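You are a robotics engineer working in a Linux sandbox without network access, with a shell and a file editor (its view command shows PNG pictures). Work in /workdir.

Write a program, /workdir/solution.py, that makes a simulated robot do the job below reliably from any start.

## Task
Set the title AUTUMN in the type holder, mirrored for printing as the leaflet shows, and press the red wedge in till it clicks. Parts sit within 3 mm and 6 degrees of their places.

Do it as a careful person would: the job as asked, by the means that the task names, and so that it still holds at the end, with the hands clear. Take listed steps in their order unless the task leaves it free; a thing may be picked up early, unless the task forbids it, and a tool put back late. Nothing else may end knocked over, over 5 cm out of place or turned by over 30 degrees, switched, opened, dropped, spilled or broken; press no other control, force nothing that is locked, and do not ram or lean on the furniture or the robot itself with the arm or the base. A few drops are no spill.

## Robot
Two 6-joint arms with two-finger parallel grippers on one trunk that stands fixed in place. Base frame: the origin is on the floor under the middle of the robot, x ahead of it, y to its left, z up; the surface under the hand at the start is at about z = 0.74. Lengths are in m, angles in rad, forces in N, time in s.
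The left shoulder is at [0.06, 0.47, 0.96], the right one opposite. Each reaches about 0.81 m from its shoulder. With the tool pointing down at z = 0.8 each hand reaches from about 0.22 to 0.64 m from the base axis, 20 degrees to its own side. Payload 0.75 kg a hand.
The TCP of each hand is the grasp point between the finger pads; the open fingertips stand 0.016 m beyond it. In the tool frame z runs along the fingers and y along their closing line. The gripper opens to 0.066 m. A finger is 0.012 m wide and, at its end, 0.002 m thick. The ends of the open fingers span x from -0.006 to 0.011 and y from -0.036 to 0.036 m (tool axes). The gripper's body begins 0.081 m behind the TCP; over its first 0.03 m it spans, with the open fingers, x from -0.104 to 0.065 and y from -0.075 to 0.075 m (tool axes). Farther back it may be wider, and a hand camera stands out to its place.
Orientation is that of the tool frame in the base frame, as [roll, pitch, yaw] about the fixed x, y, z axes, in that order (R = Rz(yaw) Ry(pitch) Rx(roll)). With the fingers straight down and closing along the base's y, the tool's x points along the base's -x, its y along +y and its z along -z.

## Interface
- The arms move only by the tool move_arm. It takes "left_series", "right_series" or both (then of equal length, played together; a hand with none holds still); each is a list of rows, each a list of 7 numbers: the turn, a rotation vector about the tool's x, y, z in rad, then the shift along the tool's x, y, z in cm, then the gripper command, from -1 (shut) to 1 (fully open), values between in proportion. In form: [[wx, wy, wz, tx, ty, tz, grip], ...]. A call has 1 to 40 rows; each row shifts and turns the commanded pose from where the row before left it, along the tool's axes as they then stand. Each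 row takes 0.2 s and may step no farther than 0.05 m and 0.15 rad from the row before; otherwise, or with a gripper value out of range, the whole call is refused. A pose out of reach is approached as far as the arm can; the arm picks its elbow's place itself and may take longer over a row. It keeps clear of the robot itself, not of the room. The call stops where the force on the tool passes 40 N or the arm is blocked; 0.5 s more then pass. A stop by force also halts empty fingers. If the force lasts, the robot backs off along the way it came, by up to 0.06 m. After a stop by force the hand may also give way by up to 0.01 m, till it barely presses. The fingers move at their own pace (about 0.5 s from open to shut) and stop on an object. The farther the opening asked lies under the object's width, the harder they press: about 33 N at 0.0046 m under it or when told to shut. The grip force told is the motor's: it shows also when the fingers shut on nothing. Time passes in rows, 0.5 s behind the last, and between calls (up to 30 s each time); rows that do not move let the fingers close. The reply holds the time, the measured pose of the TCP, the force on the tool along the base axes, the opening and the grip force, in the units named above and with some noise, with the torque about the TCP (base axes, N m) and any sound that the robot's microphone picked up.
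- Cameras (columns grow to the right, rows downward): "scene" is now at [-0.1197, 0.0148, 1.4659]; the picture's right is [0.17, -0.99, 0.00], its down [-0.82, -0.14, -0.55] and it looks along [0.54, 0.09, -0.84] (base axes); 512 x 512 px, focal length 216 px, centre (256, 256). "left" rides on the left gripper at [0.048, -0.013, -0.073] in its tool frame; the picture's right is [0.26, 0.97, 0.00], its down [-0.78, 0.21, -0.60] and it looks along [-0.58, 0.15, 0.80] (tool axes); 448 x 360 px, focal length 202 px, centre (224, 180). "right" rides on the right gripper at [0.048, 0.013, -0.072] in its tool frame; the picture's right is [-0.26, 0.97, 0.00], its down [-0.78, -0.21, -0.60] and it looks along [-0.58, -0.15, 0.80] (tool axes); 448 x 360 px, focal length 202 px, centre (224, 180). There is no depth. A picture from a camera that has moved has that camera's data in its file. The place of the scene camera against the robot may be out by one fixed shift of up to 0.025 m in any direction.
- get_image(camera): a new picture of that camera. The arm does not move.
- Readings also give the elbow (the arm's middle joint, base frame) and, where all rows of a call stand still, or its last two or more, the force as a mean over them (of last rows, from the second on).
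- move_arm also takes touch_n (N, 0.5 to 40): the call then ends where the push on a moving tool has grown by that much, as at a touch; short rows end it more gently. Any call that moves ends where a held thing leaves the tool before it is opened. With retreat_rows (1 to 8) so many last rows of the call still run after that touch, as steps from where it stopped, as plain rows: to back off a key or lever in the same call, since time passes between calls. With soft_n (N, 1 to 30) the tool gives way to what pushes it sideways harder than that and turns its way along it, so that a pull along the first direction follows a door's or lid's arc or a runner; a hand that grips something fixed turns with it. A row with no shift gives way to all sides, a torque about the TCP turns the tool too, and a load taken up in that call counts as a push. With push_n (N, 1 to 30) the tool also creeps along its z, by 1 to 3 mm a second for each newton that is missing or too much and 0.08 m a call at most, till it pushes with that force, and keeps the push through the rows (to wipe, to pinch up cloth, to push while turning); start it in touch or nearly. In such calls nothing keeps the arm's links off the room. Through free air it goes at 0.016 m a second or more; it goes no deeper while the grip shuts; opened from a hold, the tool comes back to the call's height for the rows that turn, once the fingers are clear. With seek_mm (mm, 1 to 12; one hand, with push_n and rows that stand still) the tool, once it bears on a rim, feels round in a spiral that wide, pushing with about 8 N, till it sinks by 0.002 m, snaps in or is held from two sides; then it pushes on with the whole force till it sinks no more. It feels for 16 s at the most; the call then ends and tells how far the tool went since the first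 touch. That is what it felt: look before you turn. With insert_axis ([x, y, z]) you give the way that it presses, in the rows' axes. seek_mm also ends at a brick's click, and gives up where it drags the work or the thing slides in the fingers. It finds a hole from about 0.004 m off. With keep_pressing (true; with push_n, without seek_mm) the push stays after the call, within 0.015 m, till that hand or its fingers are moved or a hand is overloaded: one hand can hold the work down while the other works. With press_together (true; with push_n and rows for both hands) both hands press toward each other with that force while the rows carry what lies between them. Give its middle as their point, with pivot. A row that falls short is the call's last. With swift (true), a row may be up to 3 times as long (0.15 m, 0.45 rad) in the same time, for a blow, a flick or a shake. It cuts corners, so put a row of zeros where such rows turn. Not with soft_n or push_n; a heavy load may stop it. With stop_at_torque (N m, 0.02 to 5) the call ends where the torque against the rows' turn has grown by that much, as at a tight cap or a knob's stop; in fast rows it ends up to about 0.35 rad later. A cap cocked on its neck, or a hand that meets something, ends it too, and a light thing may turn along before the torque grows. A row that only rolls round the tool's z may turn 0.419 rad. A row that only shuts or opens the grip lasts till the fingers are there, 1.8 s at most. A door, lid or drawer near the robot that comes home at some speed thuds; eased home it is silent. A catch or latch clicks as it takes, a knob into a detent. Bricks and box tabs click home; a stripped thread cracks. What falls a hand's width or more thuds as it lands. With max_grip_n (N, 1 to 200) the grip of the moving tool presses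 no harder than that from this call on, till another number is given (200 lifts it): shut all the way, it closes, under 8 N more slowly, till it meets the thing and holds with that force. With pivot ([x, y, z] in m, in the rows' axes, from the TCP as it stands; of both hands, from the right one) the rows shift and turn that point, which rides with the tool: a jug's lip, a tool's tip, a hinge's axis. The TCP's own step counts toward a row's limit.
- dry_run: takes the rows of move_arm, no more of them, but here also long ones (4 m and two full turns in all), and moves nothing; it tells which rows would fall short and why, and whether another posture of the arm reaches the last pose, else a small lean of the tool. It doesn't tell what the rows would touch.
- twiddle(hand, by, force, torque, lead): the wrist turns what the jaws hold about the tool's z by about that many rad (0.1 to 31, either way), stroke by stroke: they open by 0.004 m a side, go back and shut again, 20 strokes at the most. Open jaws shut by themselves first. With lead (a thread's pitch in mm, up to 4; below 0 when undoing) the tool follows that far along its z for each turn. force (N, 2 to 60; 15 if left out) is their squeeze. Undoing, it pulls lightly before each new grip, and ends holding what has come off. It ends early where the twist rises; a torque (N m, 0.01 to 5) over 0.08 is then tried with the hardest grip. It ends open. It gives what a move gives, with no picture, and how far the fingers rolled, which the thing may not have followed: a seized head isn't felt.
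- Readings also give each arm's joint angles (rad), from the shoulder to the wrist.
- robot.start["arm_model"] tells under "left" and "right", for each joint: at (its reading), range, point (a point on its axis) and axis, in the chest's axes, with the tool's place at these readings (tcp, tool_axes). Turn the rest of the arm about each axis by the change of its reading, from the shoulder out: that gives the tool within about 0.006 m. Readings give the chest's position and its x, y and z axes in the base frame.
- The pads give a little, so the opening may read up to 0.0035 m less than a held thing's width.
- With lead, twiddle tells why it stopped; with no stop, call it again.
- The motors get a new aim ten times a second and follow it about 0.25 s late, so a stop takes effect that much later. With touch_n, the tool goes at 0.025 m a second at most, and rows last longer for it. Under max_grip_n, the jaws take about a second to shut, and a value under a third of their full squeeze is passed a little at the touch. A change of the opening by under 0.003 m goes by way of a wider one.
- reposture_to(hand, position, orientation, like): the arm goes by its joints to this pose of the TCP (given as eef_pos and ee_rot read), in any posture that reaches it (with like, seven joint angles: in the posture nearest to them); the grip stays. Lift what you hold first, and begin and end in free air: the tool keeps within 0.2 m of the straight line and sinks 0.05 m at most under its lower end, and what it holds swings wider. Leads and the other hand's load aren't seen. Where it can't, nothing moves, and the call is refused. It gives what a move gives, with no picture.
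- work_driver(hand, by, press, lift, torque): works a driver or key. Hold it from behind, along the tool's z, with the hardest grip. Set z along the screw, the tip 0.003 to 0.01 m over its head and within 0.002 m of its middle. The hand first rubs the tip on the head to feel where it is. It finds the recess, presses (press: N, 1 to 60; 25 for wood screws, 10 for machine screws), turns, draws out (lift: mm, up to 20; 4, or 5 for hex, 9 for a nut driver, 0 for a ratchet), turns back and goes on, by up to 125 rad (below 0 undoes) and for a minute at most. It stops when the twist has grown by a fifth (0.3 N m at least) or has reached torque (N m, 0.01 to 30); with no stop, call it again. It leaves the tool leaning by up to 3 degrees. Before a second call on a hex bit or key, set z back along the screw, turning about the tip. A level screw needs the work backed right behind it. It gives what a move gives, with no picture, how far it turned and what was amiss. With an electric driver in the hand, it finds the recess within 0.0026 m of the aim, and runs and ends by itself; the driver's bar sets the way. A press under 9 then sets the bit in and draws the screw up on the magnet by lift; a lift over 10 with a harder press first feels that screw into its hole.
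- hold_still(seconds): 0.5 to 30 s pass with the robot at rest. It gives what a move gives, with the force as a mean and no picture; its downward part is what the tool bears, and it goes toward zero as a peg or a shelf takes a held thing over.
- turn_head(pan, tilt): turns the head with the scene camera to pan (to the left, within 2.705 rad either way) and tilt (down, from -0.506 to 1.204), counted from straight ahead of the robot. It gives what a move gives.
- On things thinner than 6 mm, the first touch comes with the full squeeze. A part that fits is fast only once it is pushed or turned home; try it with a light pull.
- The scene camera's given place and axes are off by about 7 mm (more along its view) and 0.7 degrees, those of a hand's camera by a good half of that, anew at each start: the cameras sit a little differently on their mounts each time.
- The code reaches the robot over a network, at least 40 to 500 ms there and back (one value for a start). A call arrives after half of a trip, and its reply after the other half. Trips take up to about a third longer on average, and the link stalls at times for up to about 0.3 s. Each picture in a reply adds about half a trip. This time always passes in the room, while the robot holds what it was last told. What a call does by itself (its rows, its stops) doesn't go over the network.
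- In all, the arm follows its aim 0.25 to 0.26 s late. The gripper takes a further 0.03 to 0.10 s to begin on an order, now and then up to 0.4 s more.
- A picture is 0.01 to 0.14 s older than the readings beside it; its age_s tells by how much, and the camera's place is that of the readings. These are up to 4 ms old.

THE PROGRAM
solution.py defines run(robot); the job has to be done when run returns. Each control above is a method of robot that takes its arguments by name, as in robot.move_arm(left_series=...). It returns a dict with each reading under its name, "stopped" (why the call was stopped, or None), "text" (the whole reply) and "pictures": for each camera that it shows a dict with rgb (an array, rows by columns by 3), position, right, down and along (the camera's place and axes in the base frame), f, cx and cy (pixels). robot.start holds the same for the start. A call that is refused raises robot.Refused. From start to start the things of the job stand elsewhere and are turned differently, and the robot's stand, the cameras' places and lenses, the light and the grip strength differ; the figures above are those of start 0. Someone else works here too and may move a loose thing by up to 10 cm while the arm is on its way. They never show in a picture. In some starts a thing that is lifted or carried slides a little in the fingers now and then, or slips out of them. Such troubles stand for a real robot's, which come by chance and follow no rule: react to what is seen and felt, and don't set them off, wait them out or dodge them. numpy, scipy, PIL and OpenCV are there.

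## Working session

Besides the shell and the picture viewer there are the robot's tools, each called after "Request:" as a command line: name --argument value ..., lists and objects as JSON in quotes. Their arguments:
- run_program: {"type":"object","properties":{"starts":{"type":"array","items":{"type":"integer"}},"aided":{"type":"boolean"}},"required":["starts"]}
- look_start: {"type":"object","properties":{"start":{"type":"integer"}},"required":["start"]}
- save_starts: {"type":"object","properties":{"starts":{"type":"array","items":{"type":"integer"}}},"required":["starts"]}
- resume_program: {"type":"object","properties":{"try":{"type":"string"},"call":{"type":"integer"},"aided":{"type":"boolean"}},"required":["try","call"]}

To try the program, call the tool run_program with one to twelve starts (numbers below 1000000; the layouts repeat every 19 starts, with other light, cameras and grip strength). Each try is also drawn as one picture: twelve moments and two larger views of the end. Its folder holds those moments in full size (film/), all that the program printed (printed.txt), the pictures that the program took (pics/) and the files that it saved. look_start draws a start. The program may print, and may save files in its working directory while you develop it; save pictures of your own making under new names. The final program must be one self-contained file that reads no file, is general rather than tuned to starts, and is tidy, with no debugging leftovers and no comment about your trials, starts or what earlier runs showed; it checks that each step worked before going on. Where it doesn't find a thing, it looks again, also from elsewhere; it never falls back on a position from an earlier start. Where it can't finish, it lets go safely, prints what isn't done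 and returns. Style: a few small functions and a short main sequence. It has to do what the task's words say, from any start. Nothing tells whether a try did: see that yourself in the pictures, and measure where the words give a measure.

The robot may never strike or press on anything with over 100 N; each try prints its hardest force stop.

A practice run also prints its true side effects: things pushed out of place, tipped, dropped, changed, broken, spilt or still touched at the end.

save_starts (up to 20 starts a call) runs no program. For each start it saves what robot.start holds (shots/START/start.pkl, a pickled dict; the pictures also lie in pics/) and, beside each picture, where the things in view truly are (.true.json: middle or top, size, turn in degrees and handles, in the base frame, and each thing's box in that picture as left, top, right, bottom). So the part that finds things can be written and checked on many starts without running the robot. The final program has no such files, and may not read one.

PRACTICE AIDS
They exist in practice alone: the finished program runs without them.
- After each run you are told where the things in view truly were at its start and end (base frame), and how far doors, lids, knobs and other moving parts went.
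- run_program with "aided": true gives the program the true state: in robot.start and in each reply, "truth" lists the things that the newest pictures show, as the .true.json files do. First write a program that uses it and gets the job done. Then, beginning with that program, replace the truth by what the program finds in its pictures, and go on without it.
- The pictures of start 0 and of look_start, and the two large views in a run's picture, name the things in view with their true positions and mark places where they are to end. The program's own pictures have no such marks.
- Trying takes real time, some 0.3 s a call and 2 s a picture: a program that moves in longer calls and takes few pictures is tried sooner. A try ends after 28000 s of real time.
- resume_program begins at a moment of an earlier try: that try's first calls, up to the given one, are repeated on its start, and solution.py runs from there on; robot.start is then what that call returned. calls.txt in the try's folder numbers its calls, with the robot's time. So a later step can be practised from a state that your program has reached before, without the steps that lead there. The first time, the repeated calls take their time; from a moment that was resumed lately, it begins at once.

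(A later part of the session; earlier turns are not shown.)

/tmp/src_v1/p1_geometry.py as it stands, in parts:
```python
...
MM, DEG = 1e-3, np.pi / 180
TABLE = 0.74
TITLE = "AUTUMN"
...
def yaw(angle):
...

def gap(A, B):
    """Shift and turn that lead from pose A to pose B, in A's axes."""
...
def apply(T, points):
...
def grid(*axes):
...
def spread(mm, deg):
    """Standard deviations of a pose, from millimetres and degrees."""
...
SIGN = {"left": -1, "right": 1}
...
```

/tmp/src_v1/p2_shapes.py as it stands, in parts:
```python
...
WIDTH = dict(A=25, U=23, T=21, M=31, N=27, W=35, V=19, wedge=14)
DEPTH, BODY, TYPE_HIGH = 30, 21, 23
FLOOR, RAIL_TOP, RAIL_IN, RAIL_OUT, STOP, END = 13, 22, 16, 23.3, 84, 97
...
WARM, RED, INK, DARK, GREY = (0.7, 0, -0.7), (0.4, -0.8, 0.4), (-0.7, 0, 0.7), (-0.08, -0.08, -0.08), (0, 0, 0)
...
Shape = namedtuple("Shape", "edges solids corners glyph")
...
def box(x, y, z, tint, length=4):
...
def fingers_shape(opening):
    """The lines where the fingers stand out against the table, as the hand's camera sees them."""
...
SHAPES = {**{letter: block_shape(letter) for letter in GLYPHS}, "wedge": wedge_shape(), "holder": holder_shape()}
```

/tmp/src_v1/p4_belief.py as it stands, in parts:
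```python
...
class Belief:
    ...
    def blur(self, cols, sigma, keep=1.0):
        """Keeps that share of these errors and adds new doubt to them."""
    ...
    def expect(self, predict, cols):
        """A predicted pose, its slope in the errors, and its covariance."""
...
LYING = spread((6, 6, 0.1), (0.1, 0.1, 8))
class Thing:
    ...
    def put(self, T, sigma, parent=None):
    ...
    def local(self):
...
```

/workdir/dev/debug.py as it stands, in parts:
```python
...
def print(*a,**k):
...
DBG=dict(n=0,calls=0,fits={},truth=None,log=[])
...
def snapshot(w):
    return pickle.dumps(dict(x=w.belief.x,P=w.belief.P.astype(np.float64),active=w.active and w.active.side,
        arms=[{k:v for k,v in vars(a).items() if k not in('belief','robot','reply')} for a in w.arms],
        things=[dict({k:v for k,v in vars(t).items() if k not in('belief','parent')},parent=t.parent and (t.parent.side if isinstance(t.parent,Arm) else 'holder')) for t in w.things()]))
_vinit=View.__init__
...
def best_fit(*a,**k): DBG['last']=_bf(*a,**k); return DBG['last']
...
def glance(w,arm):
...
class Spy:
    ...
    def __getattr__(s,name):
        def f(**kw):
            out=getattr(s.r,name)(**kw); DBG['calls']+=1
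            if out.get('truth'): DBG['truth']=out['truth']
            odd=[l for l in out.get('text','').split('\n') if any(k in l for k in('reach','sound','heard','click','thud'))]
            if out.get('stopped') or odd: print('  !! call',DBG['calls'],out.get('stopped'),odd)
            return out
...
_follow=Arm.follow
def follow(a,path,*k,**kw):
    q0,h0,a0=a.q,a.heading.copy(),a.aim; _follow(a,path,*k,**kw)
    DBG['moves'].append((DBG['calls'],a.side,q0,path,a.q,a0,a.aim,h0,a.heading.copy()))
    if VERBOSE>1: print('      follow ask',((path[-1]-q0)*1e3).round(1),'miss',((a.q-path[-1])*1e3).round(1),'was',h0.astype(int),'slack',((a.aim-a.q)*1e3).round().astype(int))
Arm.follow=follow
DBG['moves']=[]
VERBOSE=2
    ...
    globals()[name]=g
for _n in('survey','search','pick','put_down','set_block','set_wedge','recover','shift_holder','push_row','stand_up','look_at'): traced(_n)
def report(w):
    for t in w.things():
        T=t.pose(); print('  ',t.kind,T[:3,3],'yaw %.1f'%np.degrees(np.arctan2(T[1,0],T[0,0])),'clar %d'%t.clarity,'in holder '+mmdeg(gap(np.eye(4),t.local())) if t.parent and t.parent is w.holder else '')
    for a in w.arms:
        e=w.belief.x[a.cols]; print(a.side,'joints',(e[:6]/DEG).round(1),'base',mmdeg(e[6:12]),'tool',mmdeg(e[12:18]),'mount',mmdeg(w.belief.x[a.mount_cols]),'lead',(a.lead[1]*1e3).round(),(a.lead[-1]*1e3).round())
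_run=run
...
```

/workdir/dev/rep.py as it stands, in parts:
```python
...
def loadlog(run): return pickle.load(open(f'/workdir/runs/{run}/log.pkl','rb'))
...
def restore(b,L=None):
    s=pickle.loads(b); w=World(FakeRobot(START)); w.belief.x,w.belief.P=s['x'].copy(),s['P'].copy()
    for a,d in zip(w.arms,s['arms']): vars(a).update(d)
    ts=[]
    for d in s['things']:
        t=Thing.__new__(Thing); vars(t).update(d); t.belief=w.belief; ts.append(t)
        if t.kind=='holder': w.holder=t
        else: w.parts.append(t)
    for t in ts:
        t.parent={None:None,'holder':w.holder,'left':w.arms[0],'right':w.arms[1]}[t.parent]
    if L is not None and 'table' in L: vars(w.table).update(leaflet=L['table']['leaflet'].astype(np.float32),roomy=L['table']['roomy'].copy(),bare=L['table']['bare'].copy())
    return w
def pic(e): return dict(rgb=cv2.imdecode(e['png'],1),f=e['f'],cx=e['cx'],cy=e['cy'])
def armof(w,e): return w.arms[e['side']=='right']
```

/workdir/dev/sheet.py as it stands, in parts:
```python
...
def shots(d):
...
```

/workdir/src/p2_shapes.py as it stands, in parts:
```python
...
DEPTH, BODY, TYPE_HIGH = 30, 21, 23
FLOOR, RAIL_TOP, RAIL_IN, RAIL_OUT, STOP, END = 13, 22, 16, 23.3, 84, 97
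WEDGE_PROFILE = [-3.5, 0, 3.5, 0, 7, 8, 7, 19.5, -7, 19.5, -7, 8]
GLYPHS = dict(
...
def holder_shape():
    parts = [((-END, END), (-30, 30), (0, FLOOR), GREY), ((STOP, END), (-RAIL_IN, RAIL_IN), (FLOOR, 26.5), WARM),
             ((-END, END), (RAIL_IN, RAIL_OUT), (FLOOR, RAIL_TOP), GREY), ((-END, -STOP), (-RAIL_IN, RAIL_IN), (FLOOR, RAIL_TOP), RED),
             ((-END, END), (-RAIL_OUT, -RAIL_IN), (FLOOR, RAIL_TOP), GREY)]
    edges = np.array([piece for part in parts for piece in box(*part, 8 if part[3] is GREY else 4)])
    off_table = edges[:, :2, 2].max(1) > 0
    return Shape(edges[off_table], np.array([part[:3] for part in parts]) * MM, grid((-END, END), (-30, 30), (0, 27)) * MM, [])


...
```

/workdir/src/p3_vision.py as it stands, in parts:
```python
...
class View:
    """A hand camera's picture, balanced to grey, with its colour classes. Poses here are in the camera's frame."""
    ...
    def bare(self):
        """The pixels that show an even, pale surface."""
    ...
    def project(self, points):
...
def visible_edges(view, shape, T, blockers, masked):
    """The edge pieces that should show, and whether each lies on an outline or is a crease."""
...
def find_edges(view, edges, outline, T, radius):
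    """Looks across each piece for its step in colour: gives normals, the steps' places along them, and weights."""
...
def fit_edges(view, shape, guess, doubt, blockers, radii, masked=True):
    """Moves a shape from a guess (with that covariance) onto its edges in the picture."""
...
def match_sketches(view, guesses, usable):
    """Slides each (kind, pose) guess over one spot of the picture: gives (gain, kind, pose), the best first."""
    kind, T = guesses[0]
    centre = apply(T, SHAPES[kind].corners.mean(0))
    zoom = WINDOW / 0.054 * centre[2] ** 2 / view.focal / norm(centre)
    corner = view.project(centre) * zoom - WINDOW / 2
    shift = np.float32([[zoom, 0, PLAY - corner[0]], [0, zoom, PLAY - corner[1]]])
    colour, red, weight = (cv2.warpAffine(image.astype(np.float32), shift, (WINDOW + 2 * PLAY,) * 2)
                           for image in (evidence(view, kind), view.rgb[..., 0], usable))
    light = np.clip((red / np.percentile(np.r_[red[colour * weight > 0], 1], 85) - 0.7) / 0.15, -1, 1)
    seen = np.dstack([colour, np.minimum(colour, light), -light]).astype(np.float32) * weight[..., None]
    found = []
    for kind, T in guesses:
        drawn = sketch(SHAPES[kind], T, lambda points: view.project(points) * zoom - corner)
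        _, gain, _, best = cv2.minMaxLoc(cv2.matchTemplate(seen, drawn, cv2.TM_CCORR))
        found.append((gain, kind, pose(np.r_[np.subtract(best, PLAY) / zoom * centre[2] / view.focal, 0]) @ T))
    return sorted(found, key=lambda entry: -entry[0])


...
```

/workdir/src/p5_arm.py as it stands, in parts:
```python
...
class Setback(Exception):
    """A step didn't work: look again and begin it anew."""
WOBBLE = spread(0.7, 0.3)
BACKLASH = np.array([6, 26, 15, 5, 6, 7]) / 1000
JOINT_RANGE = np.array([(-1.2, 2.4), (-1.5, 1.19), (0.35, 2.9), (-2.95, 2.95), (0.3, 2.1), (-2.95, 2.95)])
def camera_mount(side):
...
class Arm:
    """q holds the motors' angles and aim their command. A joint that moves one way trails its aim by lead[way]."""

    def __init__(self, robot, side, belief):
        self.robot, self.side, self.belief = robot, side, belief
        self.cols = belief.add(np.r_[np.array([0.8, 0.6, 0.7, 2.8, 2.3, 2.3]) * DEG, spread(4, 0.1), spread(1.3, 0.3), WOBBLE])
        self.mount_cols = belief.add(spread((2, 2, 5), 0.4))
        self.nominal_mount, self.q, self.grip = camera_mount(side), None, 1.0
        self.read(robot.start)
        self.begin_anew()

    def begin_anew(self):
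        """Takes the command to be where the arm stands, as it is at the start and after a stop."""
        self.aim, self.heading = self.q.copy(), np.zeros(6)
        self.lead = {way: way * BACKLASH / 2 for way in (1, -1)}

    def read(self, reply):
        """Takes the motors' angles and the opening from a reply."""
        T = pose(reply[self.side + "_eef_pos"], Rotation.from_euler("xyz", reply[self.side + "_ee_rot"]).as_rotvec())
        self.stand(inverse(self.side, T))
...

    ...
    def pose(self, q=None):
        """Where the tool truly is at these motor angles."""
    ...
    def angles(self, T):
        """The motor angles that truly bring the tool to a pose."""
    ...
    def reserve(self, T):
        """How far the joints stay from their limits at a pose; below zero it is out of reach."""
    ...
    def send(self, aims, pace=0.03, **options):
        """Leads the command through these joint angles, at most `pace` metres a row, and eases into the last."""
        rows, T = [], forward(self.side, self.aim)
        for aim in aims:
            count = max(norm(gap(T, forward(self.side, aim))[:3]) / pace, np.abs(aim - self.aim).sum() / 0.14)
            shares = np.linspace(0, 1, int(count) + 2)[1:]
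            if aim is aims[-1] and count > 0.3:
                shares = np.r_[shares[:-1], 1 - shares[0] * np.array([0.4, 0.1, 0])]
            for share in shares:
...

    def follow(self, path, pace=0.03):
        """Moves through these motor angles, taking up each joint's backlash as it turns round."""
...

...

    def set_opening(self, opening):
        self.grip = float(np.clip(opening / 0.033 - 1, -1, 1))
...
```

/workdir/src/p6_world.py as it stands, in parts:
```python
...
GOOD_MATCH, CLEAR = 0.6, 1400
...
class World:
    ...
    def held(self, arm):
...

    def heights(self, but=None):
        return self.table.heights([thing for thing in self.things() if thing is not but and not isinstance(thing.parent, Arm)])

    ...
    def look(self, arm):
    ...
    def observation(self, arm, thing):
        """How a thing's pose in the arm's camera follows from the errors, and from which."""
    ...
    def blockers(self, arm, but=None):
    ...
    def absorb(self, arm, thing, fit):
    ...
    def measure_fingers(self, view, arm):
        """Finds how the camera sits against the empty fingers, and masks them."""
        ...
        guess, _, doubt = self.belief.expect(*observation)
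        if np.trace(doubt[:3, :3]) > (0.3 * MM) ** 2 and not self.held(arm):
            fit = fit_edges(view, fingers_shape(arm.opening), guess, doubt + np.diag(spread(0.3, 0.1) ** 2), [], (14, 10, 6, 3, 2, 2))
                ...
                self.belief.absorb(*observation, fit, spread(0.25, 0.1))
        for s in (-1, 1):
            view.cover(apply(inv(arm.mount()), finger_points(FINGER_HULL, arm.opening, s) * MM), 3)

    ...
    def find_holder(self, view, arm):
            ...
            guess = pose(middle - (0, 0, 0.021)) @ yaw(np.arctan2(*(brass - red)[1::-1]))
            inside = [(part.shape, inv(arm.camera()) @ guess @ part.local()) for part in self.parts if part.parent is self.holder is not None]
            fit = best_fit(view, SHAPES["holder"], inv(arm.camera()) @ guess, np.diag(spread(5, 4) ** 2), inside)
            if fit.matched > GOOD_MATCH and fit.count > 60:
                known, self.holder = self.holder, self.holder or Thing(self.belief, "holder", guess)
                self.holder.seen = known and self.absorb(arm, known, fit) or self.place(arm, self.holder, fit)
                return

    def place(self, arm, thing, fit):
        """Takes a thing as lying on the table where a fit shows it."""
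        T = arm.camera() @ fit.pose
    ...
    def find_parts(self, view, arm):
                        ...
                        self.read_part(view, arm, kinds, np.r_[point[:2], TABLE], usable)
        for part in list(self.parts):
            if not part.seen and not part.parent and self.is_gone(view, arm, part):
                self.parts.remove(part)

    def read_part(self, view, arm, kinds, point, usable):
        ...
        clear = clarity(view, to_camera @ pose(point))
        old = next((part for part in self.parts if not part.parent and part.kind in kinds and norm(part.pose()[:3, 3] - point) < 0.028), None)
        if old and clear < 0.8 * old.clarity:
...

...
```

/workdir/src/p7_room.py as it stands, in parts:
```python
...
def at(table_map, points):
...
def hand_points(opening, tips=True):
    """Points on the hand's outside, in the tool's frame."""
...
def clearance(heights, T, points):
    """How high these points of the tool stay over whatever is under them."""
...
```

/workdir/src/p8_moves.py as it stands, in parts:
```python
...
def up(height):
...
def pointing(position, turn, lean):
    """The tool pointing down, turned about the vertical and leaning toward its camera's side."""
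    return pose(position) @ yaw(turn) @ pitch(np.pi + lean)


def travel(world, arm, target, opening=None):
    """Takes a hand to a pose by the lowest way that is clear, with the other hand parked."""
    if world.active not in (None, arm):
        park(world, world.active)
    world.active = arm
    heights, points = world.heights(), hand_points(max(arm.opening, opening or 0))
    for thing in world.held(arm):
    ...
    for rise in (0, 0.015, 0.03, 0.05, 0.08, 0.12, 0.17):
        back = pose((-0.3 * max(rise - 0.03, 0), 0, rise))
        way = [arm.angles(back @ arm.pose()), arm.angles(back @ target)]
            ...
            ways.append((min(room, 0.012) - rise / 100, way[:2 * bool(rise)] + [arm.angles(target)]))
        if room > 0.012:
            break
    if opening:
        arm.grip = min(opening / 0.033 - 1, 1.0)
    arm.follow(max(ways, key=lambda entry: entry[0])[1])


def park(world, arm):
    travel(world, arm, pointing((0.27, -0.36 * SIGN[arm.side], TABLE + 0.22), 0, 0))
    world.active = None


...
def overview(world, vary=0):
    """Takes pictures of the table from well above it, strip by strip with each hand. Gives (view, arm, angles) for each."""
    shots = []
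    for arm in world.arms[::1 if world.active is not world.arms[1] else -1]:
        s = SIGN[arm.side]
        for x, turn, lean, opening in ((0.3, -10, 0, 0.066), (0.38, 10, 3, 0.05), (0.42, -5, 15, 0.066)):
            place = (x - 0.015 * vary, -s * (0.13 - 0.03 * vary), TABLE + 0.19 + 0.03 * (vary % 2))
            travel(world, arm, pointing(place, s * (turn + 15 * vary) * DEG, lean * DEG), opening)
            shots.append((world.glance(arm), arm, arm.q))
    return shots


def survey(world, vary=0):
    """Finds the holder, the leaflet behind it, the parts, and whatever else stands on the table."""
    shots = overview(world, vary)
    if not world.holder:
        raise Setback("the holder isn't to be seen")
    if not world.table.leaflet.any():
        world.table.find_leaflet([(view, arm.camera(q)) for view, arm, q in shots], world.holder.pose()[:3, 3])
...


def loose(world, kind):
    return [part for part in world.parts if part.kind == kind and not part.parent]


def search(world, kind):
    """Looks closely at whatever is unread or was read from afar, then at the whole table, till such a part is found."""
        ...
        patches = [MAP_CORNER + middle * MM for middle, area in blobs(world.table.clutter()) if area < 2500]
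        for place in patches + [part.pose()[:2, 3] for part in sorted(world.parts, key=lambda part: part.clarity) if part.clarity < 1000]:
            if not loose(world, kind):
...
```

View /workdir/pics/a.png

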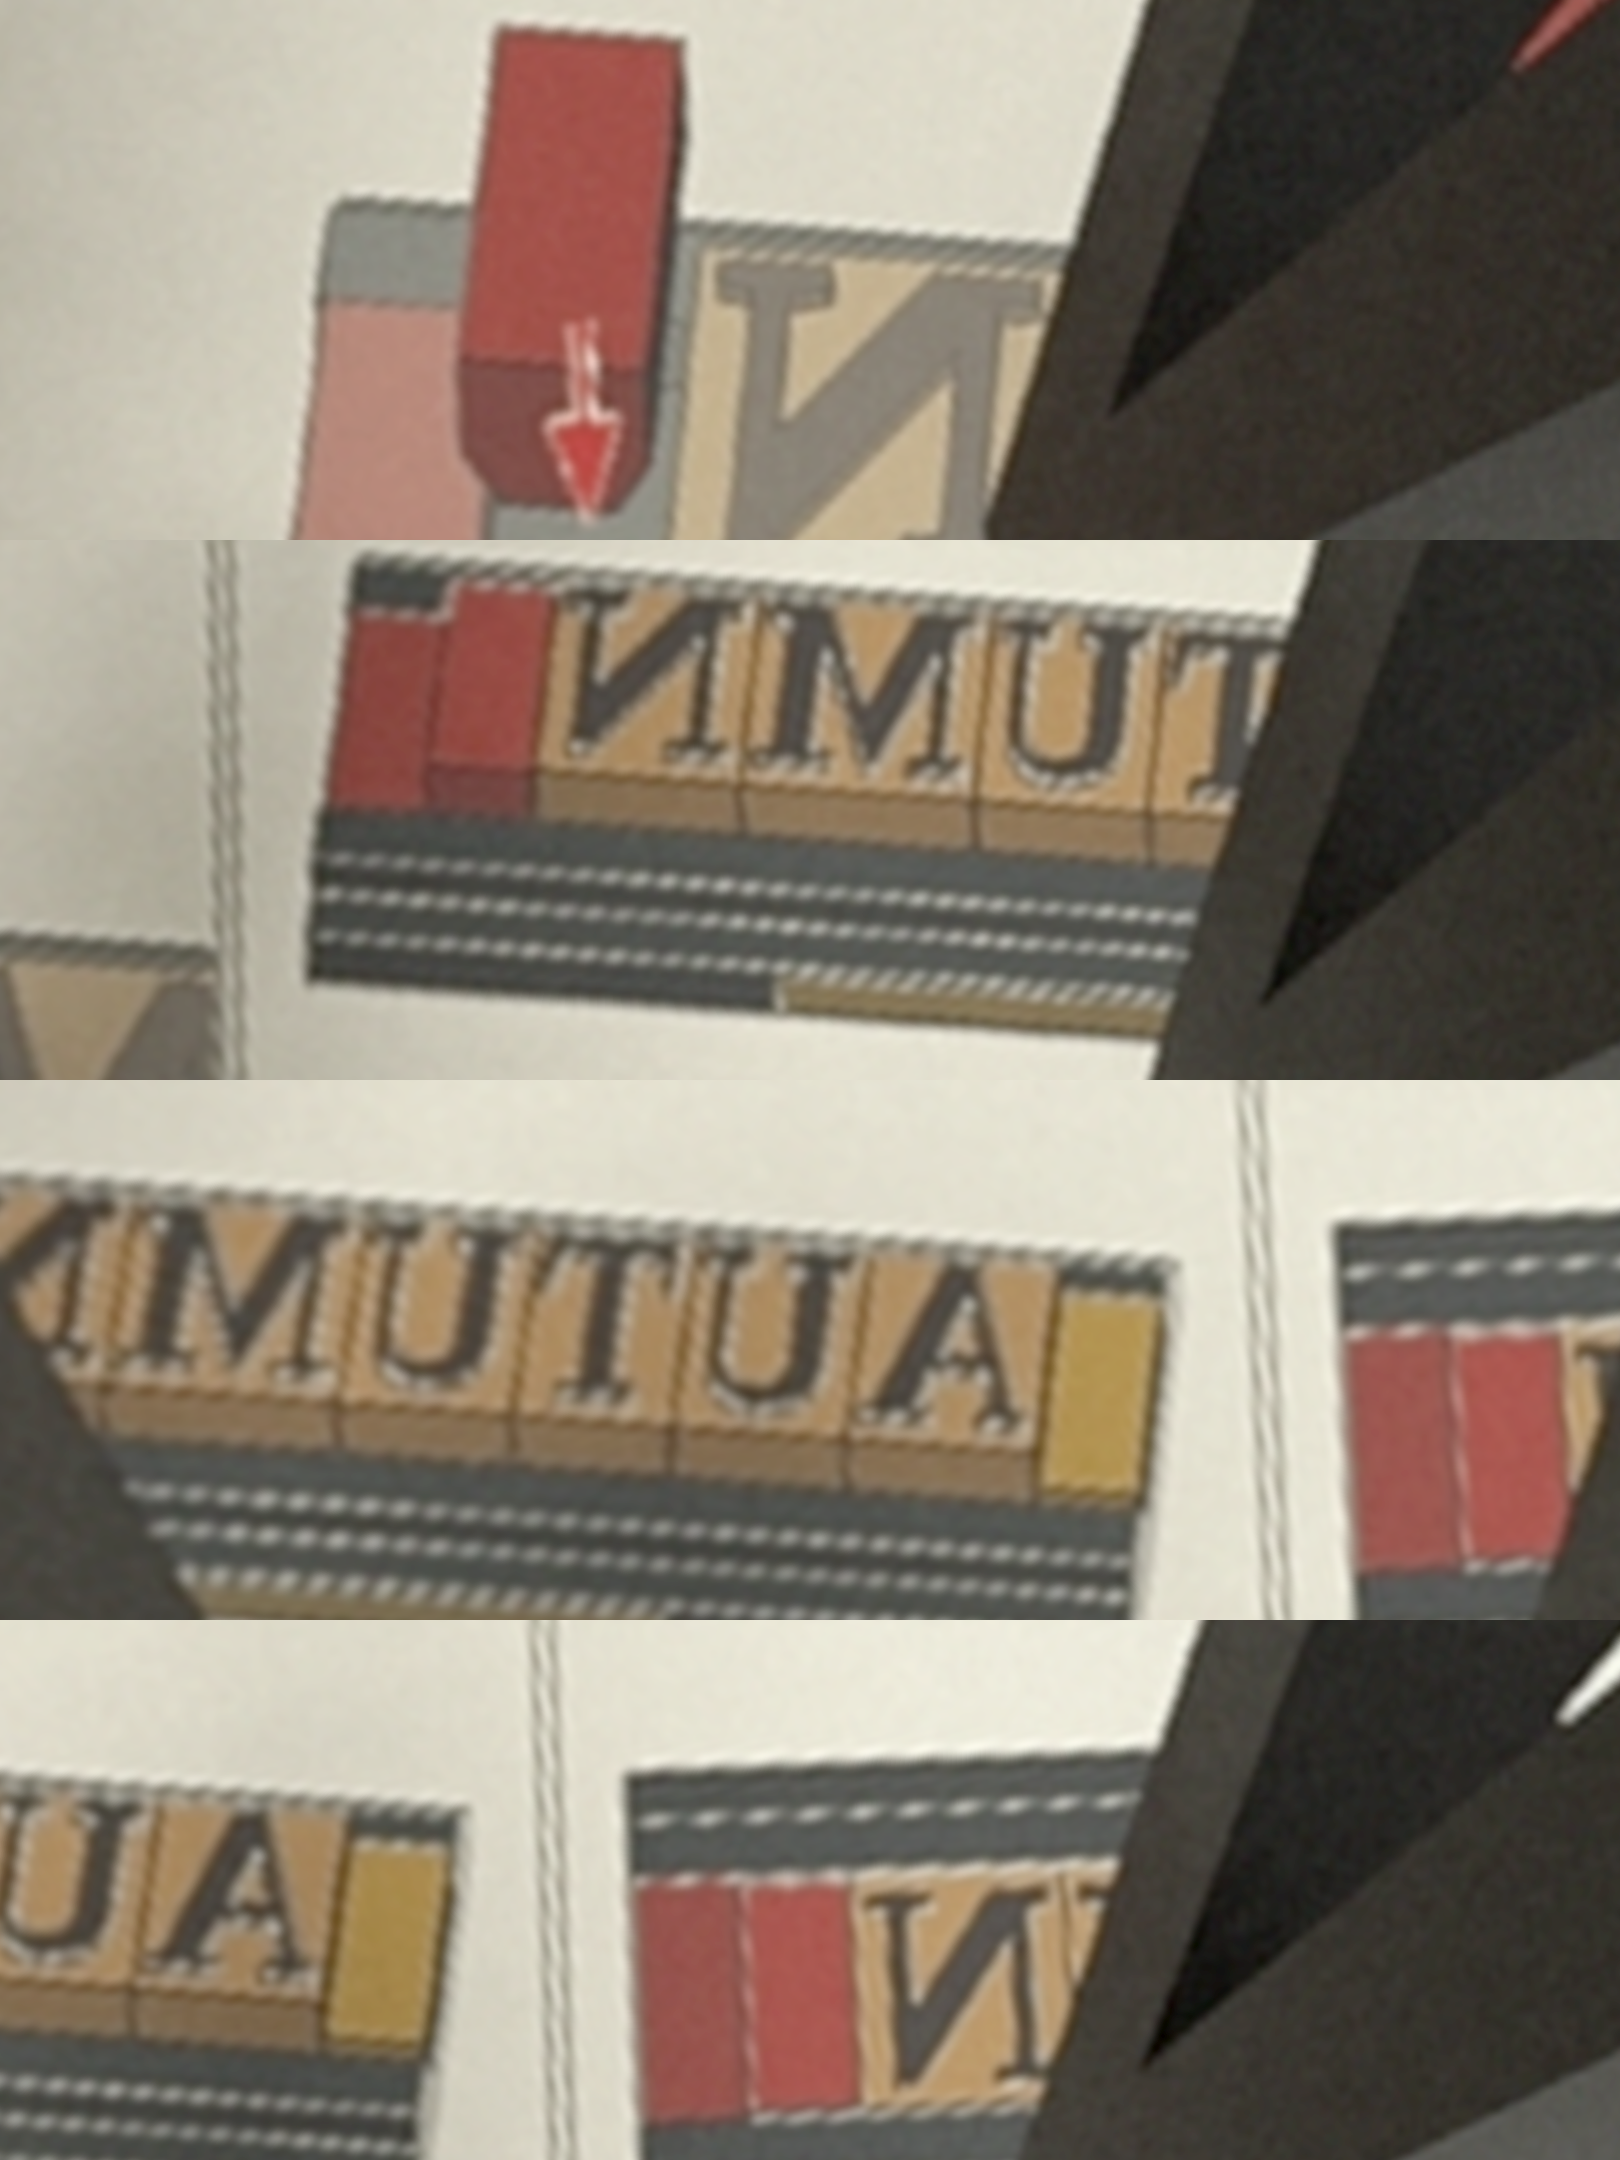

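```bash
cd /workdir; cat > dev/t13.py <<'E'
exec(open('/workdir/dev/rep.py').read())
from scipy.optimize import least_squares
def hs(p):
    bx,bz,rx,rz,end,base,rin,rout,rtop,wide=p
    parts = [((-end, end), (-wide, wide), (0, base), GREY), ((bx, end), (-rin, rin), (base, bz), WARM),
             ((-end, end), (rin, rout), (base, rtop), GREY), ((-end, -rx), (-rin, rin), (base, rz), RED),
             ((-end, end), (-rout, -rin), (base, rtop), GREY)]
    return parts
p0=np.array([84,26.5,84,22,97,13,16,23.3,22,30.])
def shape_of(p,ref=None):
    # same topology as p0: map coordinates piecewise per box
    E=[]
    for a,b in zip(hs(p0),hs(p)):
        e=np.array(box(*a,8 if a[3] is GREY else 4)); lo,hi=np.array(a[:3]).T*MM; lo2,hi2=np.array(b[:3]).T*MM
        e[:,:2]=lo2+(e[:,:2]-lo)/(hi-lo)*(hi2-lo2); E.append(e)
    e=np.vstack(E); keep=e[:,:2,2].max(1)>0
    return Shape(e[keep],np.array([q[:3] for q in hs(p)])*MM,SHAPES['holder'].corners,[])
views=[]
for run in ('009_start0','009_start1','009_start17','010_start1','010_start6','010_start12'):
    L=loadlog(run)
    for e in L['log']:
        w=restore(e['before']); arm=armof(w,e)
        if not w.holder: continue
        v=View(pic(e)); w.measure_fingers(v,arm)
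        g,_,d=w.belief.expect(*w.observation(arm,w.holder))
        if norm(g[:3,3])>0.2: continue
        b=w.blockers(arm,w.holder); f=best_fit(v,SHAPES['holder'],g,d,b)
        if f.matched>0.7 and f.count>100: views.append([v,f.pose,b,run])
print(len(views))
p=p0.copy()
for it in range(3):
    S=shape_of(p); dS=[(shape_of(p+np.eye(10)[k]).edges[:,:2].mean(1)-S.edges[:,:2].mean(1)) for k in range(10)]
    H=np.eye(10)*1e-2; H[4,4]=1e6; g=np.zeros(10)
    for V in views:
        v,T,b,_=V; T=V[1]=fit_edges(v,S,T,np.diag(spread(2,1)**2),b,(3,2,2)).pose
        ed,ol=visible_edges(v,S,T,b,True); idx=[np.abs(S.edges.reshape(len(S.edges),-1)-x.ravel()).sum(1).argmin() for x in ed]
        n,pl,wt=find_edges(v,ed,ol,T,3); m=ed[:,:2].mean(1); P=apply(T,m); miss=pl-(v.project(P)*n).sum(1)
        pull=np.c_[n,-(n*P[:,:2]).sum(1)/P[:,2]]*v.focal/P[:,2:]@T[:3,:3]; tr=wt/np.sqrt(1+(miss/0.8)**2)
        A=np.c_[pull,np.cross(m,pull)]*tr[:,None]; B=np.array([(d[idx]*pull).sum(1) for d in dS]).T*tr[:,None]; r=miss*tr
        Pm=np.eye(len(r))-A@np.linalg.solve(A.T@A+np.diag(spread(5,3)**-2),A.T); H+=B.T@Pm@B; g+=B.T@Pm@r
    p=p+np.linalg.solve(H,g); print(p.round(2),np.sqrt(np.diag(inv(H))).round(2))
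E
python dev/t13.py
```

```text
23
[83.78 26.27 83.75 22.67 97.   14.29 15.85 23.1  23.45 29.62] [0.22 1.04 0.17 1.08 0.   1.07 0.04 0.07 1.06 0.09]
[83.86 26.32 83.64 22.72 97.   14.46 15.83 23.08 23.68 29.55] [0.2  1.04 0.14 1.07 0.   1.06 0.04 0.06 1.05 0.08]
[83.87 26.34 83.6  22.79 97.   14.55 15.82 23.07 23.81 29.51] [0.2  1.04 0.13 1.07 0.   1.05 0.04 0.06 1.05 0.08]
```

```bash
cd /workdir; python - <<'E'
def sub(f,a,b,n=1):
    s=open(f).read(); assert s.count(a)>=1,(f,a); open(f,'w').write(s.replace(a,b))
def cut(f,a,b,new):
    s=open(f).read(); i=s.index(a); j=s.index(b,i) if b else len(s); open(f,'w').write(s[:i]+new+s[j:])
f='src/p2_shapes.py'
sub(f,"FLOOR, RAIL_TOP, RAIL_IN, RAIL_OUT, STOP, END = 13, 22, 16, 23.3, 84, 97","LEDGE, FLOOR, RAIL_TOP, RAIL_IN, RAIL_OUT, STOP, END = 14, 15, 23.3, 15.9, 23.1, 83.7, 97")
sub(f,"[-3.5, 0, 3.5, 0, 7, 8, 7, 19.5, -7, 19.5, -7, 8]","[-4.4, 0, 4.4, 0, 7, 6, 7, 19.5, -7, 19.5, -7, 6]")
cut(f,"    parts = [((-END, END), (-30, 30)","    edges = np.array([piece for part","""    parts = [((-END, END), (-29.6, 29.6), (0, LEDGE), GREY), ((STOP, END), (-RAIL_IN, RAIL_IN), (LEDGE, 26), WARM),
             ((-END, END), (RAIL_IN, RAIL_OUT), (LEDGE, RAIL_TOP), GREY), ((-END, -STOP), (-RAIL_IN, RAIL_IN), (LEDGE, 22.4), RED),
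             ((-END, END), (-RAIL_OUT, -RAIL_IN), (LEDGE, RAIL_TOP), GREY)]
""")
f='src/p3_vision.py'
sub(f,"seen = np.dstack([colour, np.minimum(colour, light), -light])","seen = np.dstack([colour, np.minimum(colour, light), -np.minimum(colour, light)])")
f='src/p5_arm.py'
sub(f,"np.array([6, 26, 15, 5, 6, 7]) / 1000","np.array([4, 24, 7, 3, 3, 3]) / 1000")
sub(f,'A joint that moves one way trails its aim by lead[way].','A joint sticks while aim - q lies within its backlash round sag.')
sub(f,"spread((2, 2, 5), 0.4)","spread((2.5, 2.5, 7), 0.4)")
cut(f,"        self.aim, self.heading = self.q.copy()","    def read(","        self.aim, self.sag = self.q.copy(), np.zeros(6)\n\n")
sub(f,"""        for aim in aims:
            count =""","""        for aim in aims:
            if aim is not aims[-1] and np.abs(aim - self.aim).max() < 0.004:
                continue
            count =""")
cut(f,"    def follow(self, path","    def set_opening",'''    def take_up(self, aim, q, change):
        """How far the command must go before the joints begin on a change."""
        way = np.sign(change) * (np.abs(change) > 1e-4)
        return way * np.maximum(BACKLASH / 2 - way * (aim - q - self.sag), 0)

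    def follow(self, path, pace=0.03):
        """Moves through these motor angles, taking up each joint's backlash as it turns round."""
        aims, stretch = [self.aim], np.zeros(6)
        for start, end in zip([self.q] + path, path):
            aims.append(aims[-1] + self.take_up(aims[-1], start, end - start))
            aims.append(aims[-1] + end - start)
            stretch = np.where(stretch * (end - start) < 0, 0, stretch) + end - start
        self.send(aims, pace)
        slid = np.sign(stretch) * (stretch + self.q - path[-1]) > 0.006
        self.sag = np.where(slid, self.aim - self.q - np.sign(stretch) * BACKLASH / 2, self.sag)

    def settle(self, target, point=np.eye(4), tolerance=spread(1, 1), tries=6):
        """Creeps up on a pose of a point that rides with the tool, by the joints that promise most."""
        for left in range(tries, -1, -1):
            T = self.pose() @ point
            miss = gap(T, target) / tolerance
            if np.abs(miss).max() < 1 or not left:
                return np.abs(miss).max() < 1
            slope = np.array([gap(T, self.pose(self.q + step) @ point) / tolerance for step in np.eye(6) * 1e-3]).T / 1e-3
            choices = []
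            for joints in list(itertools.product((0, 1), repeat=6))[1:]:
                change = np.linalg.lstsq(slope * joints, miss, rcond=None)[0] * joints
                doubt = 0.08 * np.abs(self.take_up(self.aim, self.q, change)) + 0.03 * np.abs(change) + 0.001
                choices.append((np.square(slope @ change - miss).sum() + np.square(slope * joints * doubt).sum() / 2, change))
            self.follow([self.q + min(choices, key=lambda choice: choice[0])[1]], pace=0.008)

''')
f='src/p6_world.py'
cut(f,"        if np.trace(doubt[:3, :3]) > (0.3 * MM) ** 2 and not","        for s in (-1, 1):","""        unsure = np.sqrt(np.trace(doubt[:3, :3]))
        if unsure > 0.3 * MM and not self.held(arm):
            shifts = grid((0, -4, 4), (0, -4, 4), (0, -8, 8))[:27 if unsure > 3 * MM else 1] * MM
            shape, doubt = fingers_shape(arm.opening), doubt + np.diag(spread(0.3, 0.1) ** 2)
            fit = max((fit_edges(view, shape, pose(shift) @ guess, doubt, [], (14, 10, 6, 3, 2, 2)) for shift in shifts), key=lambda fit: fit.matched)
            if fit.matched > GOOD_MATCH:
                self.belief.absorb(*observation, fit, spread(0.25, 0.1))
""")
sub(f,"""    def heights(self, but=None):""","""    def loose(self, kind=None):
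        return [part for part in self.parts if not part.parent and kind in (None, part.kind)]

    def row(self):
        \"\"\"The parts that are set in the holder, from the brass stop on.\"\"\"
        return sorted((part for part in self.parts if part.parent is self.holder is not None), key=lambda part: -part.local()[0, 3])

    def heights(self, but=None):""")
sub(f,"for part in self.parts if part.parent is self.holder is not None]\n","for part in self.row()]\n")
sub(f,"""self.place(arm, self.holder, fit)
                return""","""self.place(arm, self.holder, fit)
                for part in self.loose():
                    if np.all(np.abs(gap(self.holder.pose(), part.pose())[:3]) < (0.11, 0.033, 0.005)):
                        self.parts.remove(part)
                return""")
sub(f,"""        for part in list(self.parts):
            if not part.seen and not part.parent and self.is_gone""","""        for part in self.loose():
            if not part.seen and self.is_gone""")
sub(f,"next((part for part in self.parts if not part.parent and part.kind in kinds and","next((part for part in self.loose() if part.kind in kinds and")
f='src/p8_moves.py'
sub(f,'and leaning toward its camera\'s side."""','; a positive lean swings its tip toward the camera\'s side."""')
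sub(f,"vertical ; a","vertical; a")
cut(f,"        back = pose((-0.3","        if room > 0.012","""        lift, back = up(min(rise, 0.03)), pose((-0.3 * max(rise - 0.03, 0), 0, rise))
        way = [arm.angles(T) for T in (lift @ arm.pose(), back @ arm.pose(), back @ target, lift @ target, target)]
        room = min(clearance(heights, arm.pose(q), points) for q in np.linspace(*way[1:3], int(norm(way[2] - way[1]) / 0.03) + 2))
        if rise == 0 or min(arm.reserve(back @ arm.pose()), arm.reserve(back @ target)) > -0.02:
            ways.append((min(room, 0.012) - rise / 100, way))
""")
sub(f,"""    if opening:
        arm.grip""","""    if opening and not world.held(arm):
        arm.grip""")
sub(f,"""    if world.active not in (None, arm):
        park(world, world.active)
    world.active = arm
""","""    for other in world.arms:
        if other is not arm and not other.parked and target is not PARKING[arm.side]:
            park(world, other)
    world.active, arm.parked = arm, False
""")
sub(f,"def travel(",'PARKING = {side: pointing((0.27, -0.36 * s, TABLE + 0.22), 0, 0) for side, s in SIGN.items()}\n\n\ndef travel(')
sub(f,"""pointing((0.27, -0.36 * SIGN[arm.side], TABLE + 0.22), 0, 0))
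    world.active = None""","""PARKING[arm.side])
    arm.parked = True""")
sub('src/p5_arm.py',"self.nominal_mount, self.q, self.grip = camera_mount(side), None, 1.0","self.nominal_mount, self.q, self.grip, self.parked = camera_mount(side), None, 1.0, False")
sub(f,"((0.3, -10, 0, 0.066), (0.38, 10, 3, 0.05), (0.42, -5, 15, 0.066))","((0.3, -10, 3, 0.066), (0.37, 10, -8, 0.05), (0.41, -5, -22, 0.066))")
sub(f,"""            shots.append((world.glance(arm), arm, arm.q))
    return shots""","""            shots.append((world.glance(arm), arm, arm.q))
            found = found or world.holder and world.holder.seen
    if not found:
        raise Setback("the holder isn't to be seen")
    return shots""")
sub(f,"    shots = []\n","    shots, found = [], False\n")
sub(f,"""    if not world.holder:
        raise Setback("the holder isn't to be seen")
""","""    world.table.bare[:] = world.table.roomy[:] = 0
""")
cut(f,"def loose(world, kind)","def search","")
sub(f,"loose(world, kind)","world.loose(kind)")
sub(f,"sorted(world.parts, key","sorted(world.loose(), key")
E
cat > src/p9_work.py <<'E'
# ---------------------------------------------------------------- grips and plans

ROW = [*TITLE, "wedge"]
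SLOTS = np.array([STOP - sum(WIDTH[kind] + 0.25 for kind in ROW[:n + 1]) + WIDTH[ROW[n]] / 2 for n in range(len(TITLE))] + [7.5 - STOP]) * MM
HOVER, TIP_HEIGHT = 0.032, 0.0115
LEANS = (0, 10, -10, 20, -20, 25, -25, 30, -30, 35, -35, 40, -40)

# tool: the tool's pose in the part's frame. width: what the fingers close on.
Grip = namedtuple("Grip", "arm tool opening width")


def grips(world, kind, turns=(0, 180)):
    """The ways to hold a part by its upper half."""
    for arm, turn, lean, play in itertools.product(world.arms, turns, LEANS, (16, 9)):
        tool, width = pointing((0, 0, 0), turn * DEG, lean * DEG), WIDTH[kind] if turn % 180 else DEPTH
        tool[:3, 3] = -apply(tool, (0.002, 0, 0.011))
        tool[2, 3] += TIP_HEIGHT - apply(tool, [(-0.003, 0, 0.016), (0.007, 0, 0.016)])[:, 2].min()
        yield Grip(arm, tool, (width + play) * MM, width * MM)


def ease(heights, grip, T, tips=True):
    """Up to 1 where a grip has reach and room to spare with the part at this pose; below 0 where it has none."""
    tool = T @ grip.tool
    reach = min(grip.arm.reserve(tool), grip.arm.reserve(up(HOVER) @ tool)) / 0.15
    return reach if reach < 0 else min(reach, clearance(heights, tool, hand_points(grip.opening, tips)) / 0.01, 1)


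def merit(world, grip, *eases):
    """Ranks grips by their tightest spot; upright and wide-open ones, and the hand at work, are a little better."""
    return min(eases) * (1 - 0.5 * (1 + grip.tool[2, 2]) + 10 * (grip.opening - grip.width) + 0.05 * (grip.arm is world.active))


def slot_pose(world, x, z=FLOOR * MM):
    return world.holder.pose() @ pose((x, 0, z))


def setting_ease(world, heights, grip, index):
    """The ease of a grip at a slot; less where the fingers lean over the row."""
    across = abs(grip.tool[1, 1]) > 0.9
    return across * ease(heights, grip, slot_pose(world, SLOTS[index]), False) * (1 + 0.6 * min(grip.tool[0, 2], 0))


def setting_grips(world, index):
    """The grips with which a part can go into its slot, each with its ease there."""
    heights = world.heights()
    eases = [(setting_ease(world, heights, grip, index), grip) for grip in grips(world, ROW[index])]
    if max(value for value, _ in eases) <= 0:
        raise Setback(f"no hand reaches the place of the {ROW[index]}")
    return [(value, grip) for value, grip in eases if value > 0]


def free_spots(world, heights):
    """Places to put a part down, those first that both hands reach."""
    spots = grid(np.arange(0.26, 0.52, 0.015), np.arange(-0.25, 0.25, 0.015), [TABLE])
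    room = at(cv2.distanceTransform((heights == 0).astype(np.uint8), cv2.DIST_L2, 3), spots)
    cost = norm(spots[:, :2] - (0.35, 0), axis=1) - 3 * MM * np.minimum(room, 48)
    return [spots[n] for n in np.argsort(cost) if at(world.table.roomy, spots[n]) and room[n] > 28]


def plan_relay(world, part, taking, setting):
    """Which of the taking grips gets a part to a free spot, and to which pose, so that a setting grip can take it there."""
    heights, plans = world.heights(but=part), []
    taking, setting = (sorted(ways, key=lambda way: -merit(world, way[1], way[0]))[:6] for ways in (taking, setting))
    for spot, turn in itertools.product(free_spots(world, heights)[:24:3], np.arange(0, 360, 30) * DEG):
        T = pose(spot) @ yaw(turn)
        after = max([merit(world, grip, value, ease(heights, grip, T)) for value, grip in setting] + [0.01])
        plans += [(merit(world, grip, value, ease(heights, grip, T)) * after - abs(gap(part.pose(), T)[5]) / 1000, grip, T) for value, grip in taking]
    return max(plans, key=lambda plan: plan[0], default=(0, None, None))


def plan(world, index, setting):
    """Chooses the part for a slot and a grip: one that can set it, or else one that can bring it to a better spot."""
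    plans = []
    for part in world.loose(ROW[index]):
        heights = world.heights(but=part)
        for flip in (np.eye(4), yaw(np.pi))[:1 + (part.kind == "wedge")]:
            plans += [(merit(world, grip, value, ease(heights, grip, part.pose() @ flip)), part, flip, grip) for value, grip in setting]
    if max(plan[0] for plan in plans) < 0.5 * max(merit(world, grip, value) for value, grip in setting):
        for part in world.loose(ROW[index]):
            heights = world.heights(but=part)
            taking = [(ease(heights, grip, part.pose()), grip) for grip in grips(world, part.kind, (0, 90, 180, 270))]
            value, grip, _ = plan_relay(world, part, taking, setting)
            plans.append((value / 2, part, np.eye(4), grip))
    value, part, flip, grip = max(plans, key=lambda plan: plan[0])
    if value <= 0:
        raise Setback(f"no hand can take the {ROW[index]}")
    part.base = part.base @ flip
    return part, grip


# ---------------------------------------------------------------- handling

IN_HAND = spread((1.5, 0.3, 1.5), (1, 5, 1))
FINE, ROUGH = spread((1.5, 0.4, 1.2), (1, 1.5, 0.6)), spread(1.2, 1.5)


def pick(world, part, grip):
    """Looks at a part from just over it and again between the fingers, then takes it."""
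    arm, kind = grip.arm, part.kind
    travel(world, arm, up(HOVER) @ part.pose() @ grip.tool, grip.opening)
    for height in (HOVER, 0):
        expected = part.pose()
        world.look(arm)
        if not part.seen and part in world.parts:
            world.parts.remove(part)
        if not part.seen or part.kind != kind or np.any(np.abs(gap(expected, part.pose())) > spread(10, 15)):
            raise Setback(f"the {kind} isn't where it was")
        if height:
            arm.settle(up(0.02) @ part.pose(), inv(grip.tool), spread(2.5, 3))
        arm.settle(part.pose(), inv(grip.tool), ROUGH * (1.5 if height else 1))
    arm.set_opening(0)
    if abs(arm.opening + 0.0015 - grip.width) > 0.004:
        arm.set_opening(grip.opening)
        raise Setback(f"the fingers didn't close on the {kind}")
    hold(arm, part)
    part.grip = grip


def hold(arm, part):
    """Takes a part as squared up between the pads."""
    T = inv(arm.pose()) @ part.pose()
    axis = T[:3, np.abs(T[1, :3]).argmax()]
    middle = apply(T, (0, 0, 0.015))
    T = pose(middle * (1, 0, 1), np.cross(axis * np.sign(axis[1]), (0, 1, 0))) @ pose(-middle) @ T
    part.put(T, IN_HAND, arm)


def carry(world, part, T):
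    """Carries the held part to a pose and measures how it sits in the fingers."""
    travel(world, part.parent, T @ inv(part.local()))
    world.belief.blur(part.own, IN_HAND * (1, 0.2, 1, 0.2, 1, 0.2))
    world.look(part.parent)


def release(part, opening):
    """Opens the fingers and lifts them off the part."""
    arm = part.parent
    part.put(part.pose(), spread(1, 1))
    arm.set_opening(opening)
    arm.follow([arm.angles(up(HOVER) @ arm.pose())], pace=0.015)


def put_down(world, part, spot):
    arm = part.parent
    carry(world, part, up(HOVER + 0.004) @ spot)
    if ease(world.heights(), part.grip, spot) < 0:
        raise Setback("the spot is no longer free")
    arm.settle(up(0.007) @ spot, part.local(), spread(3, 1.5))
    arm.settle(spot, part.local(), spread((3, 3, 1), (1.5, 1.5, 3)), 3)
    release(part, part.grip.opening)
    part.put(pose(np.r_[part.pose()[:2, 3], TABLE]) @ yaw(np.arctan2(*part.pose()[1::-1, 0])), LYING / 3)


def enter(world, part, x):
    """Lowers the held part between the rails."""
    arm = part.parent
    carry(world, part, slot_pose(world, x, 0.046))
    for attempt in range(4):
        if not (part.seen and world.holder.seen):
            raise Setback("the part and the holder don't both show where they should")
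        if not attempt:
            arm.settle(slot_pose(world, x, 0.041), part.local(), spread(2, 2))
        arm.settle(slot_pose(world, x, (RAIL_TOP + 4) * MM), part.local(), FINE * 1.5)
        world.look(arm)
        arm.settle(slot_pose(world, x, (RAIL_TOP + 2) * MM), part.local(), FINE)
        arm.settle(slot_pose(world, x, (RAIL_TOP - 4) * MM), part.local(), FINE * 1.5, 3)
        world.belief.blur(world.holder.own, spread((0.5, 0.5, 0), (0, 0, 0.3)))
        world.belief.blur(part.own, spread((0.3, 0, 0.5), (0, 1, 0)))
        world.look(arm)
        if gap(world.holder.pose(), part.pose())[2] < (RAIL_TOP - 2) * MM:
            return
    raise Setback(f"the {part.kind} doesn't go between the rails")


def set_block(world, part, index):
    arm = part.parent
    enter(world, part, SLOTS[index] - 0.004)
    arm.settle(slot_pose(world, SLOTS[index], (FLOOR + 1) * MM), part.local(), spread((0.7, 1.2, 1.5), 1.5), 4)
    release(part, 0.04)
    part.put(pose((SLOTS[index], 0, FLOOR * MM)), spread((2, 0.7, 0.5), 1.5), world.holder)
    world.belief.blur(world.holder.own, spread((1.5, 1.5, 0), (0, 0, 0.7)))
    world.look(arm)


def set_wedge(world, part, index):
    arm = part.parent
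    enter(world, part, SLOTS[index])
    for z in (16, 14, 11, 8):
        arm.settle(slot_pose(world, SLOTS[index], z * MM), part.local(), spread((1, 1.2, 0.7), 1.5), 2)
        world.belief.blur(part.own, spread((0.3, 0, 1), (0, 1, 0)))
        world.look(arm)
    release(part, 0.04)
    part.put(pose((SLOTS[index], 0, FLOOR * MM)), spread((2, 0.7, 2), 1.5), world.holder)
    world.look(arm)


def advance(world):
    """Does the next thing toward filling the first empty slot: find a part, take it, move it to a better spot, or set it."""
    index = len(world.row())
    setting = setting_grips(world, index)
    part = next((part for part in world.parts if isinstance(part.parent, Arm)), None)
    if not part:
        if not world.loose(ROW[index]):
            return search(world, ROW[index])
        return pick(world, *plan(world, index, setting))
    if setting_ease(world, world.heights(), part.grip, index) > 0.4 * max(value for value, _ in setting):
        return (set_wedge if part.kind == "wedge" else set_block)(world, part, index)
    value, _, spot = plan_relay(world, part, [(1, part.grip)], setting)
    if value <= 0:
        raise Setback(f"there is no free spot for the {part.kind}")
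    put_down(world, part, spot)


def recover(world):
    """Forgets a part that has left the fingers, and lifts the hand."""
    arm = world.active
    for part in world.held(arm):
        if arm.opening < part.grip.width - 0.006:
            world.parts.remove(part)
    arm.follow([arm.angles(up(HOVER) @ arm.pose())], pace=0.015)


def run(robot):
    world = World(robot)
    for attempt in range(8):
        try:
            if attempt:
                recover(world)
            survey(world, attempt % 3)
            for _ in range(40):
                if len(world.row()) < len(ROW):
                    advance(world)
            break
        except Setback as trouble:
            print(trouble)
    park(world, world.active)
E
python - <<'E'
f='/workdir/dev/debug.py'; s=open(f).read()
a=s.index("def follow(a,path"); b=s.index("Arm.follow=follow")
s=s[:a]+'''def follow(a,path,*k,**kw):
    q0,a0=a.q,a.aim; _follow(a,path,*k,**kw)
    DBG['moves'].append((DBG['calls'],a.side,q0,path,a.q,a0,a.aim,a.sag.copy()))
    if VERBOSE>1: print('      follow ask',((path[-1]-q0)*1e3).round(1),'miss',((a.q-path[-1])*1e3).round(1),'play',((a.aim-a.q-a.sag)*1e3).round().astype(int))
'''+s[b:]
s=s.replace(",'lead',(a.lead[1]*1e3).round(),(a.lead[-1]*1e3).round())",")").replace("print(a.side,'joints'","print(' ',a.side,'joints'")
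s=s.replace("if k not in('belief','parent')}","if k not in('belief','parent','grip')},grip=getattr(t,'grip',None) and (t.grip.arm.side,*t.grip[1:])")
s=s.replace("'look_at'): traced","'look_at','plan','press_wedge','check_row'): traced")
s=s.replace("if any(k in l for k in('reach','sound','heard','click','thud'))]","if not l.startswith(('left_','right_','left j','right j','time_s','chest','head pan')) and name!='get_image']")
s=s.replace("print('  !! call',DBG['calls'],out.get('stopped'),odd)","print('!! call',DBG['calls'],str(odd)[:200])")
open(f,'w').write(s)
f='/workdir/dev/rep.py'; s=open(f).read()
s=s.replace("    for t in ts:\n","    for t in ts:\n        if getattr(t,'grip',None): t.grip=Grip(w.arms[t.grip[0]=='right'],*t.grip[1:])\n")
s=s.replace("    ts=[]\n","    ts=[]; w.active=s['active'] and w.arms[s['active']=='right']\n")
open(f,'w').write(s)
E
dev/build.sh; head -c 1500 runs/010_start6/calls.txt; grep -v '^ \|^>' runs/010_start6/printed.txt | grep -v '^left\|^right\|^chest\|^head\|^time' | head
```

```text
1276 solution.py
1 4.6 s move_arm
2 4.7 s get_image
3 8.0 s move_arm
4 8.0 s get_image
5 11.3 s move_arm
6 11.4 s get_image
7 17.7 s move_arm
8 21.5 s move_arm
9 21.6 s get_image
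10 24.9 s move_arm
11 25.0 s get_image
12 28.1 s move_arm
13 28.2 s get_image
14 40.0 s move_arm
15 40.1 s get_image
16 42.2 s move_arm
17 43.8 s move_arm
18 44.8 s move_arm
19 45.8 s move_arm
20 46.8 s move_arm
21 47.8 s move_arm
22 47.9 s get_image
23 49.3 s move_arm
24 55.1 s move_arm
25 55.2 s get_image
26 57.9 s move_arm
27 59.2 s move_arm
28 60.2 s move_arm
29 62.2 s move_arm
30 68.3 s move_arm
31 76.3 s move_arm
32 76.3 s get_image
33 78.0 s move_arm
34 79.8 s move_arm
35 81.2 s move_arm
36 82.2 s move_arm
37 83.3 s move_arm
38 84.3 s move_arm
39 85.3 s move_arm
40 85.4 s get_image
41 86.9 s move_arm
42 90.9 s move_arm
43 91.0 s get_image
44 92.8 s move_arm
45 93.6 s move_arm
46 93.7 s get_image
47 95.0 s move_arm
48 95.9 s move_arm
49 96.9 s move_arm
50 97.9 s move_arm
51 98.9 s move_arm
52 99.9 s move_arm
53 101.1 s move_arm
54 102.5 s move_arm
55 103.3 s move_arm
56 104.7 s move_arm
57 106.1 s move_arm
58 106.9 s move_arm
59 107.0 s get_image
60 108.3 s move_arm
61 109.3 s move_arm
62 110.1 s move_arm
63 111.1 s move_arm
64 111.9 s move_arm
65 112.7 s move_arm
66 113.5 s move_arm
67 114.5 s move_arm
68 115.8 s move_arm
69 117.8 s move_arm
70 117.9 s get_image
71 123.7 s move_arm
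72 123.8 s get_image
73 125.8 s move_arm
74 127.6 s move_arm
75 127.7 s get_image
76 128.9 s move_arm
77 130.3 s move_arm
78 131.4done: calls 213 looks 43 real 318s
```

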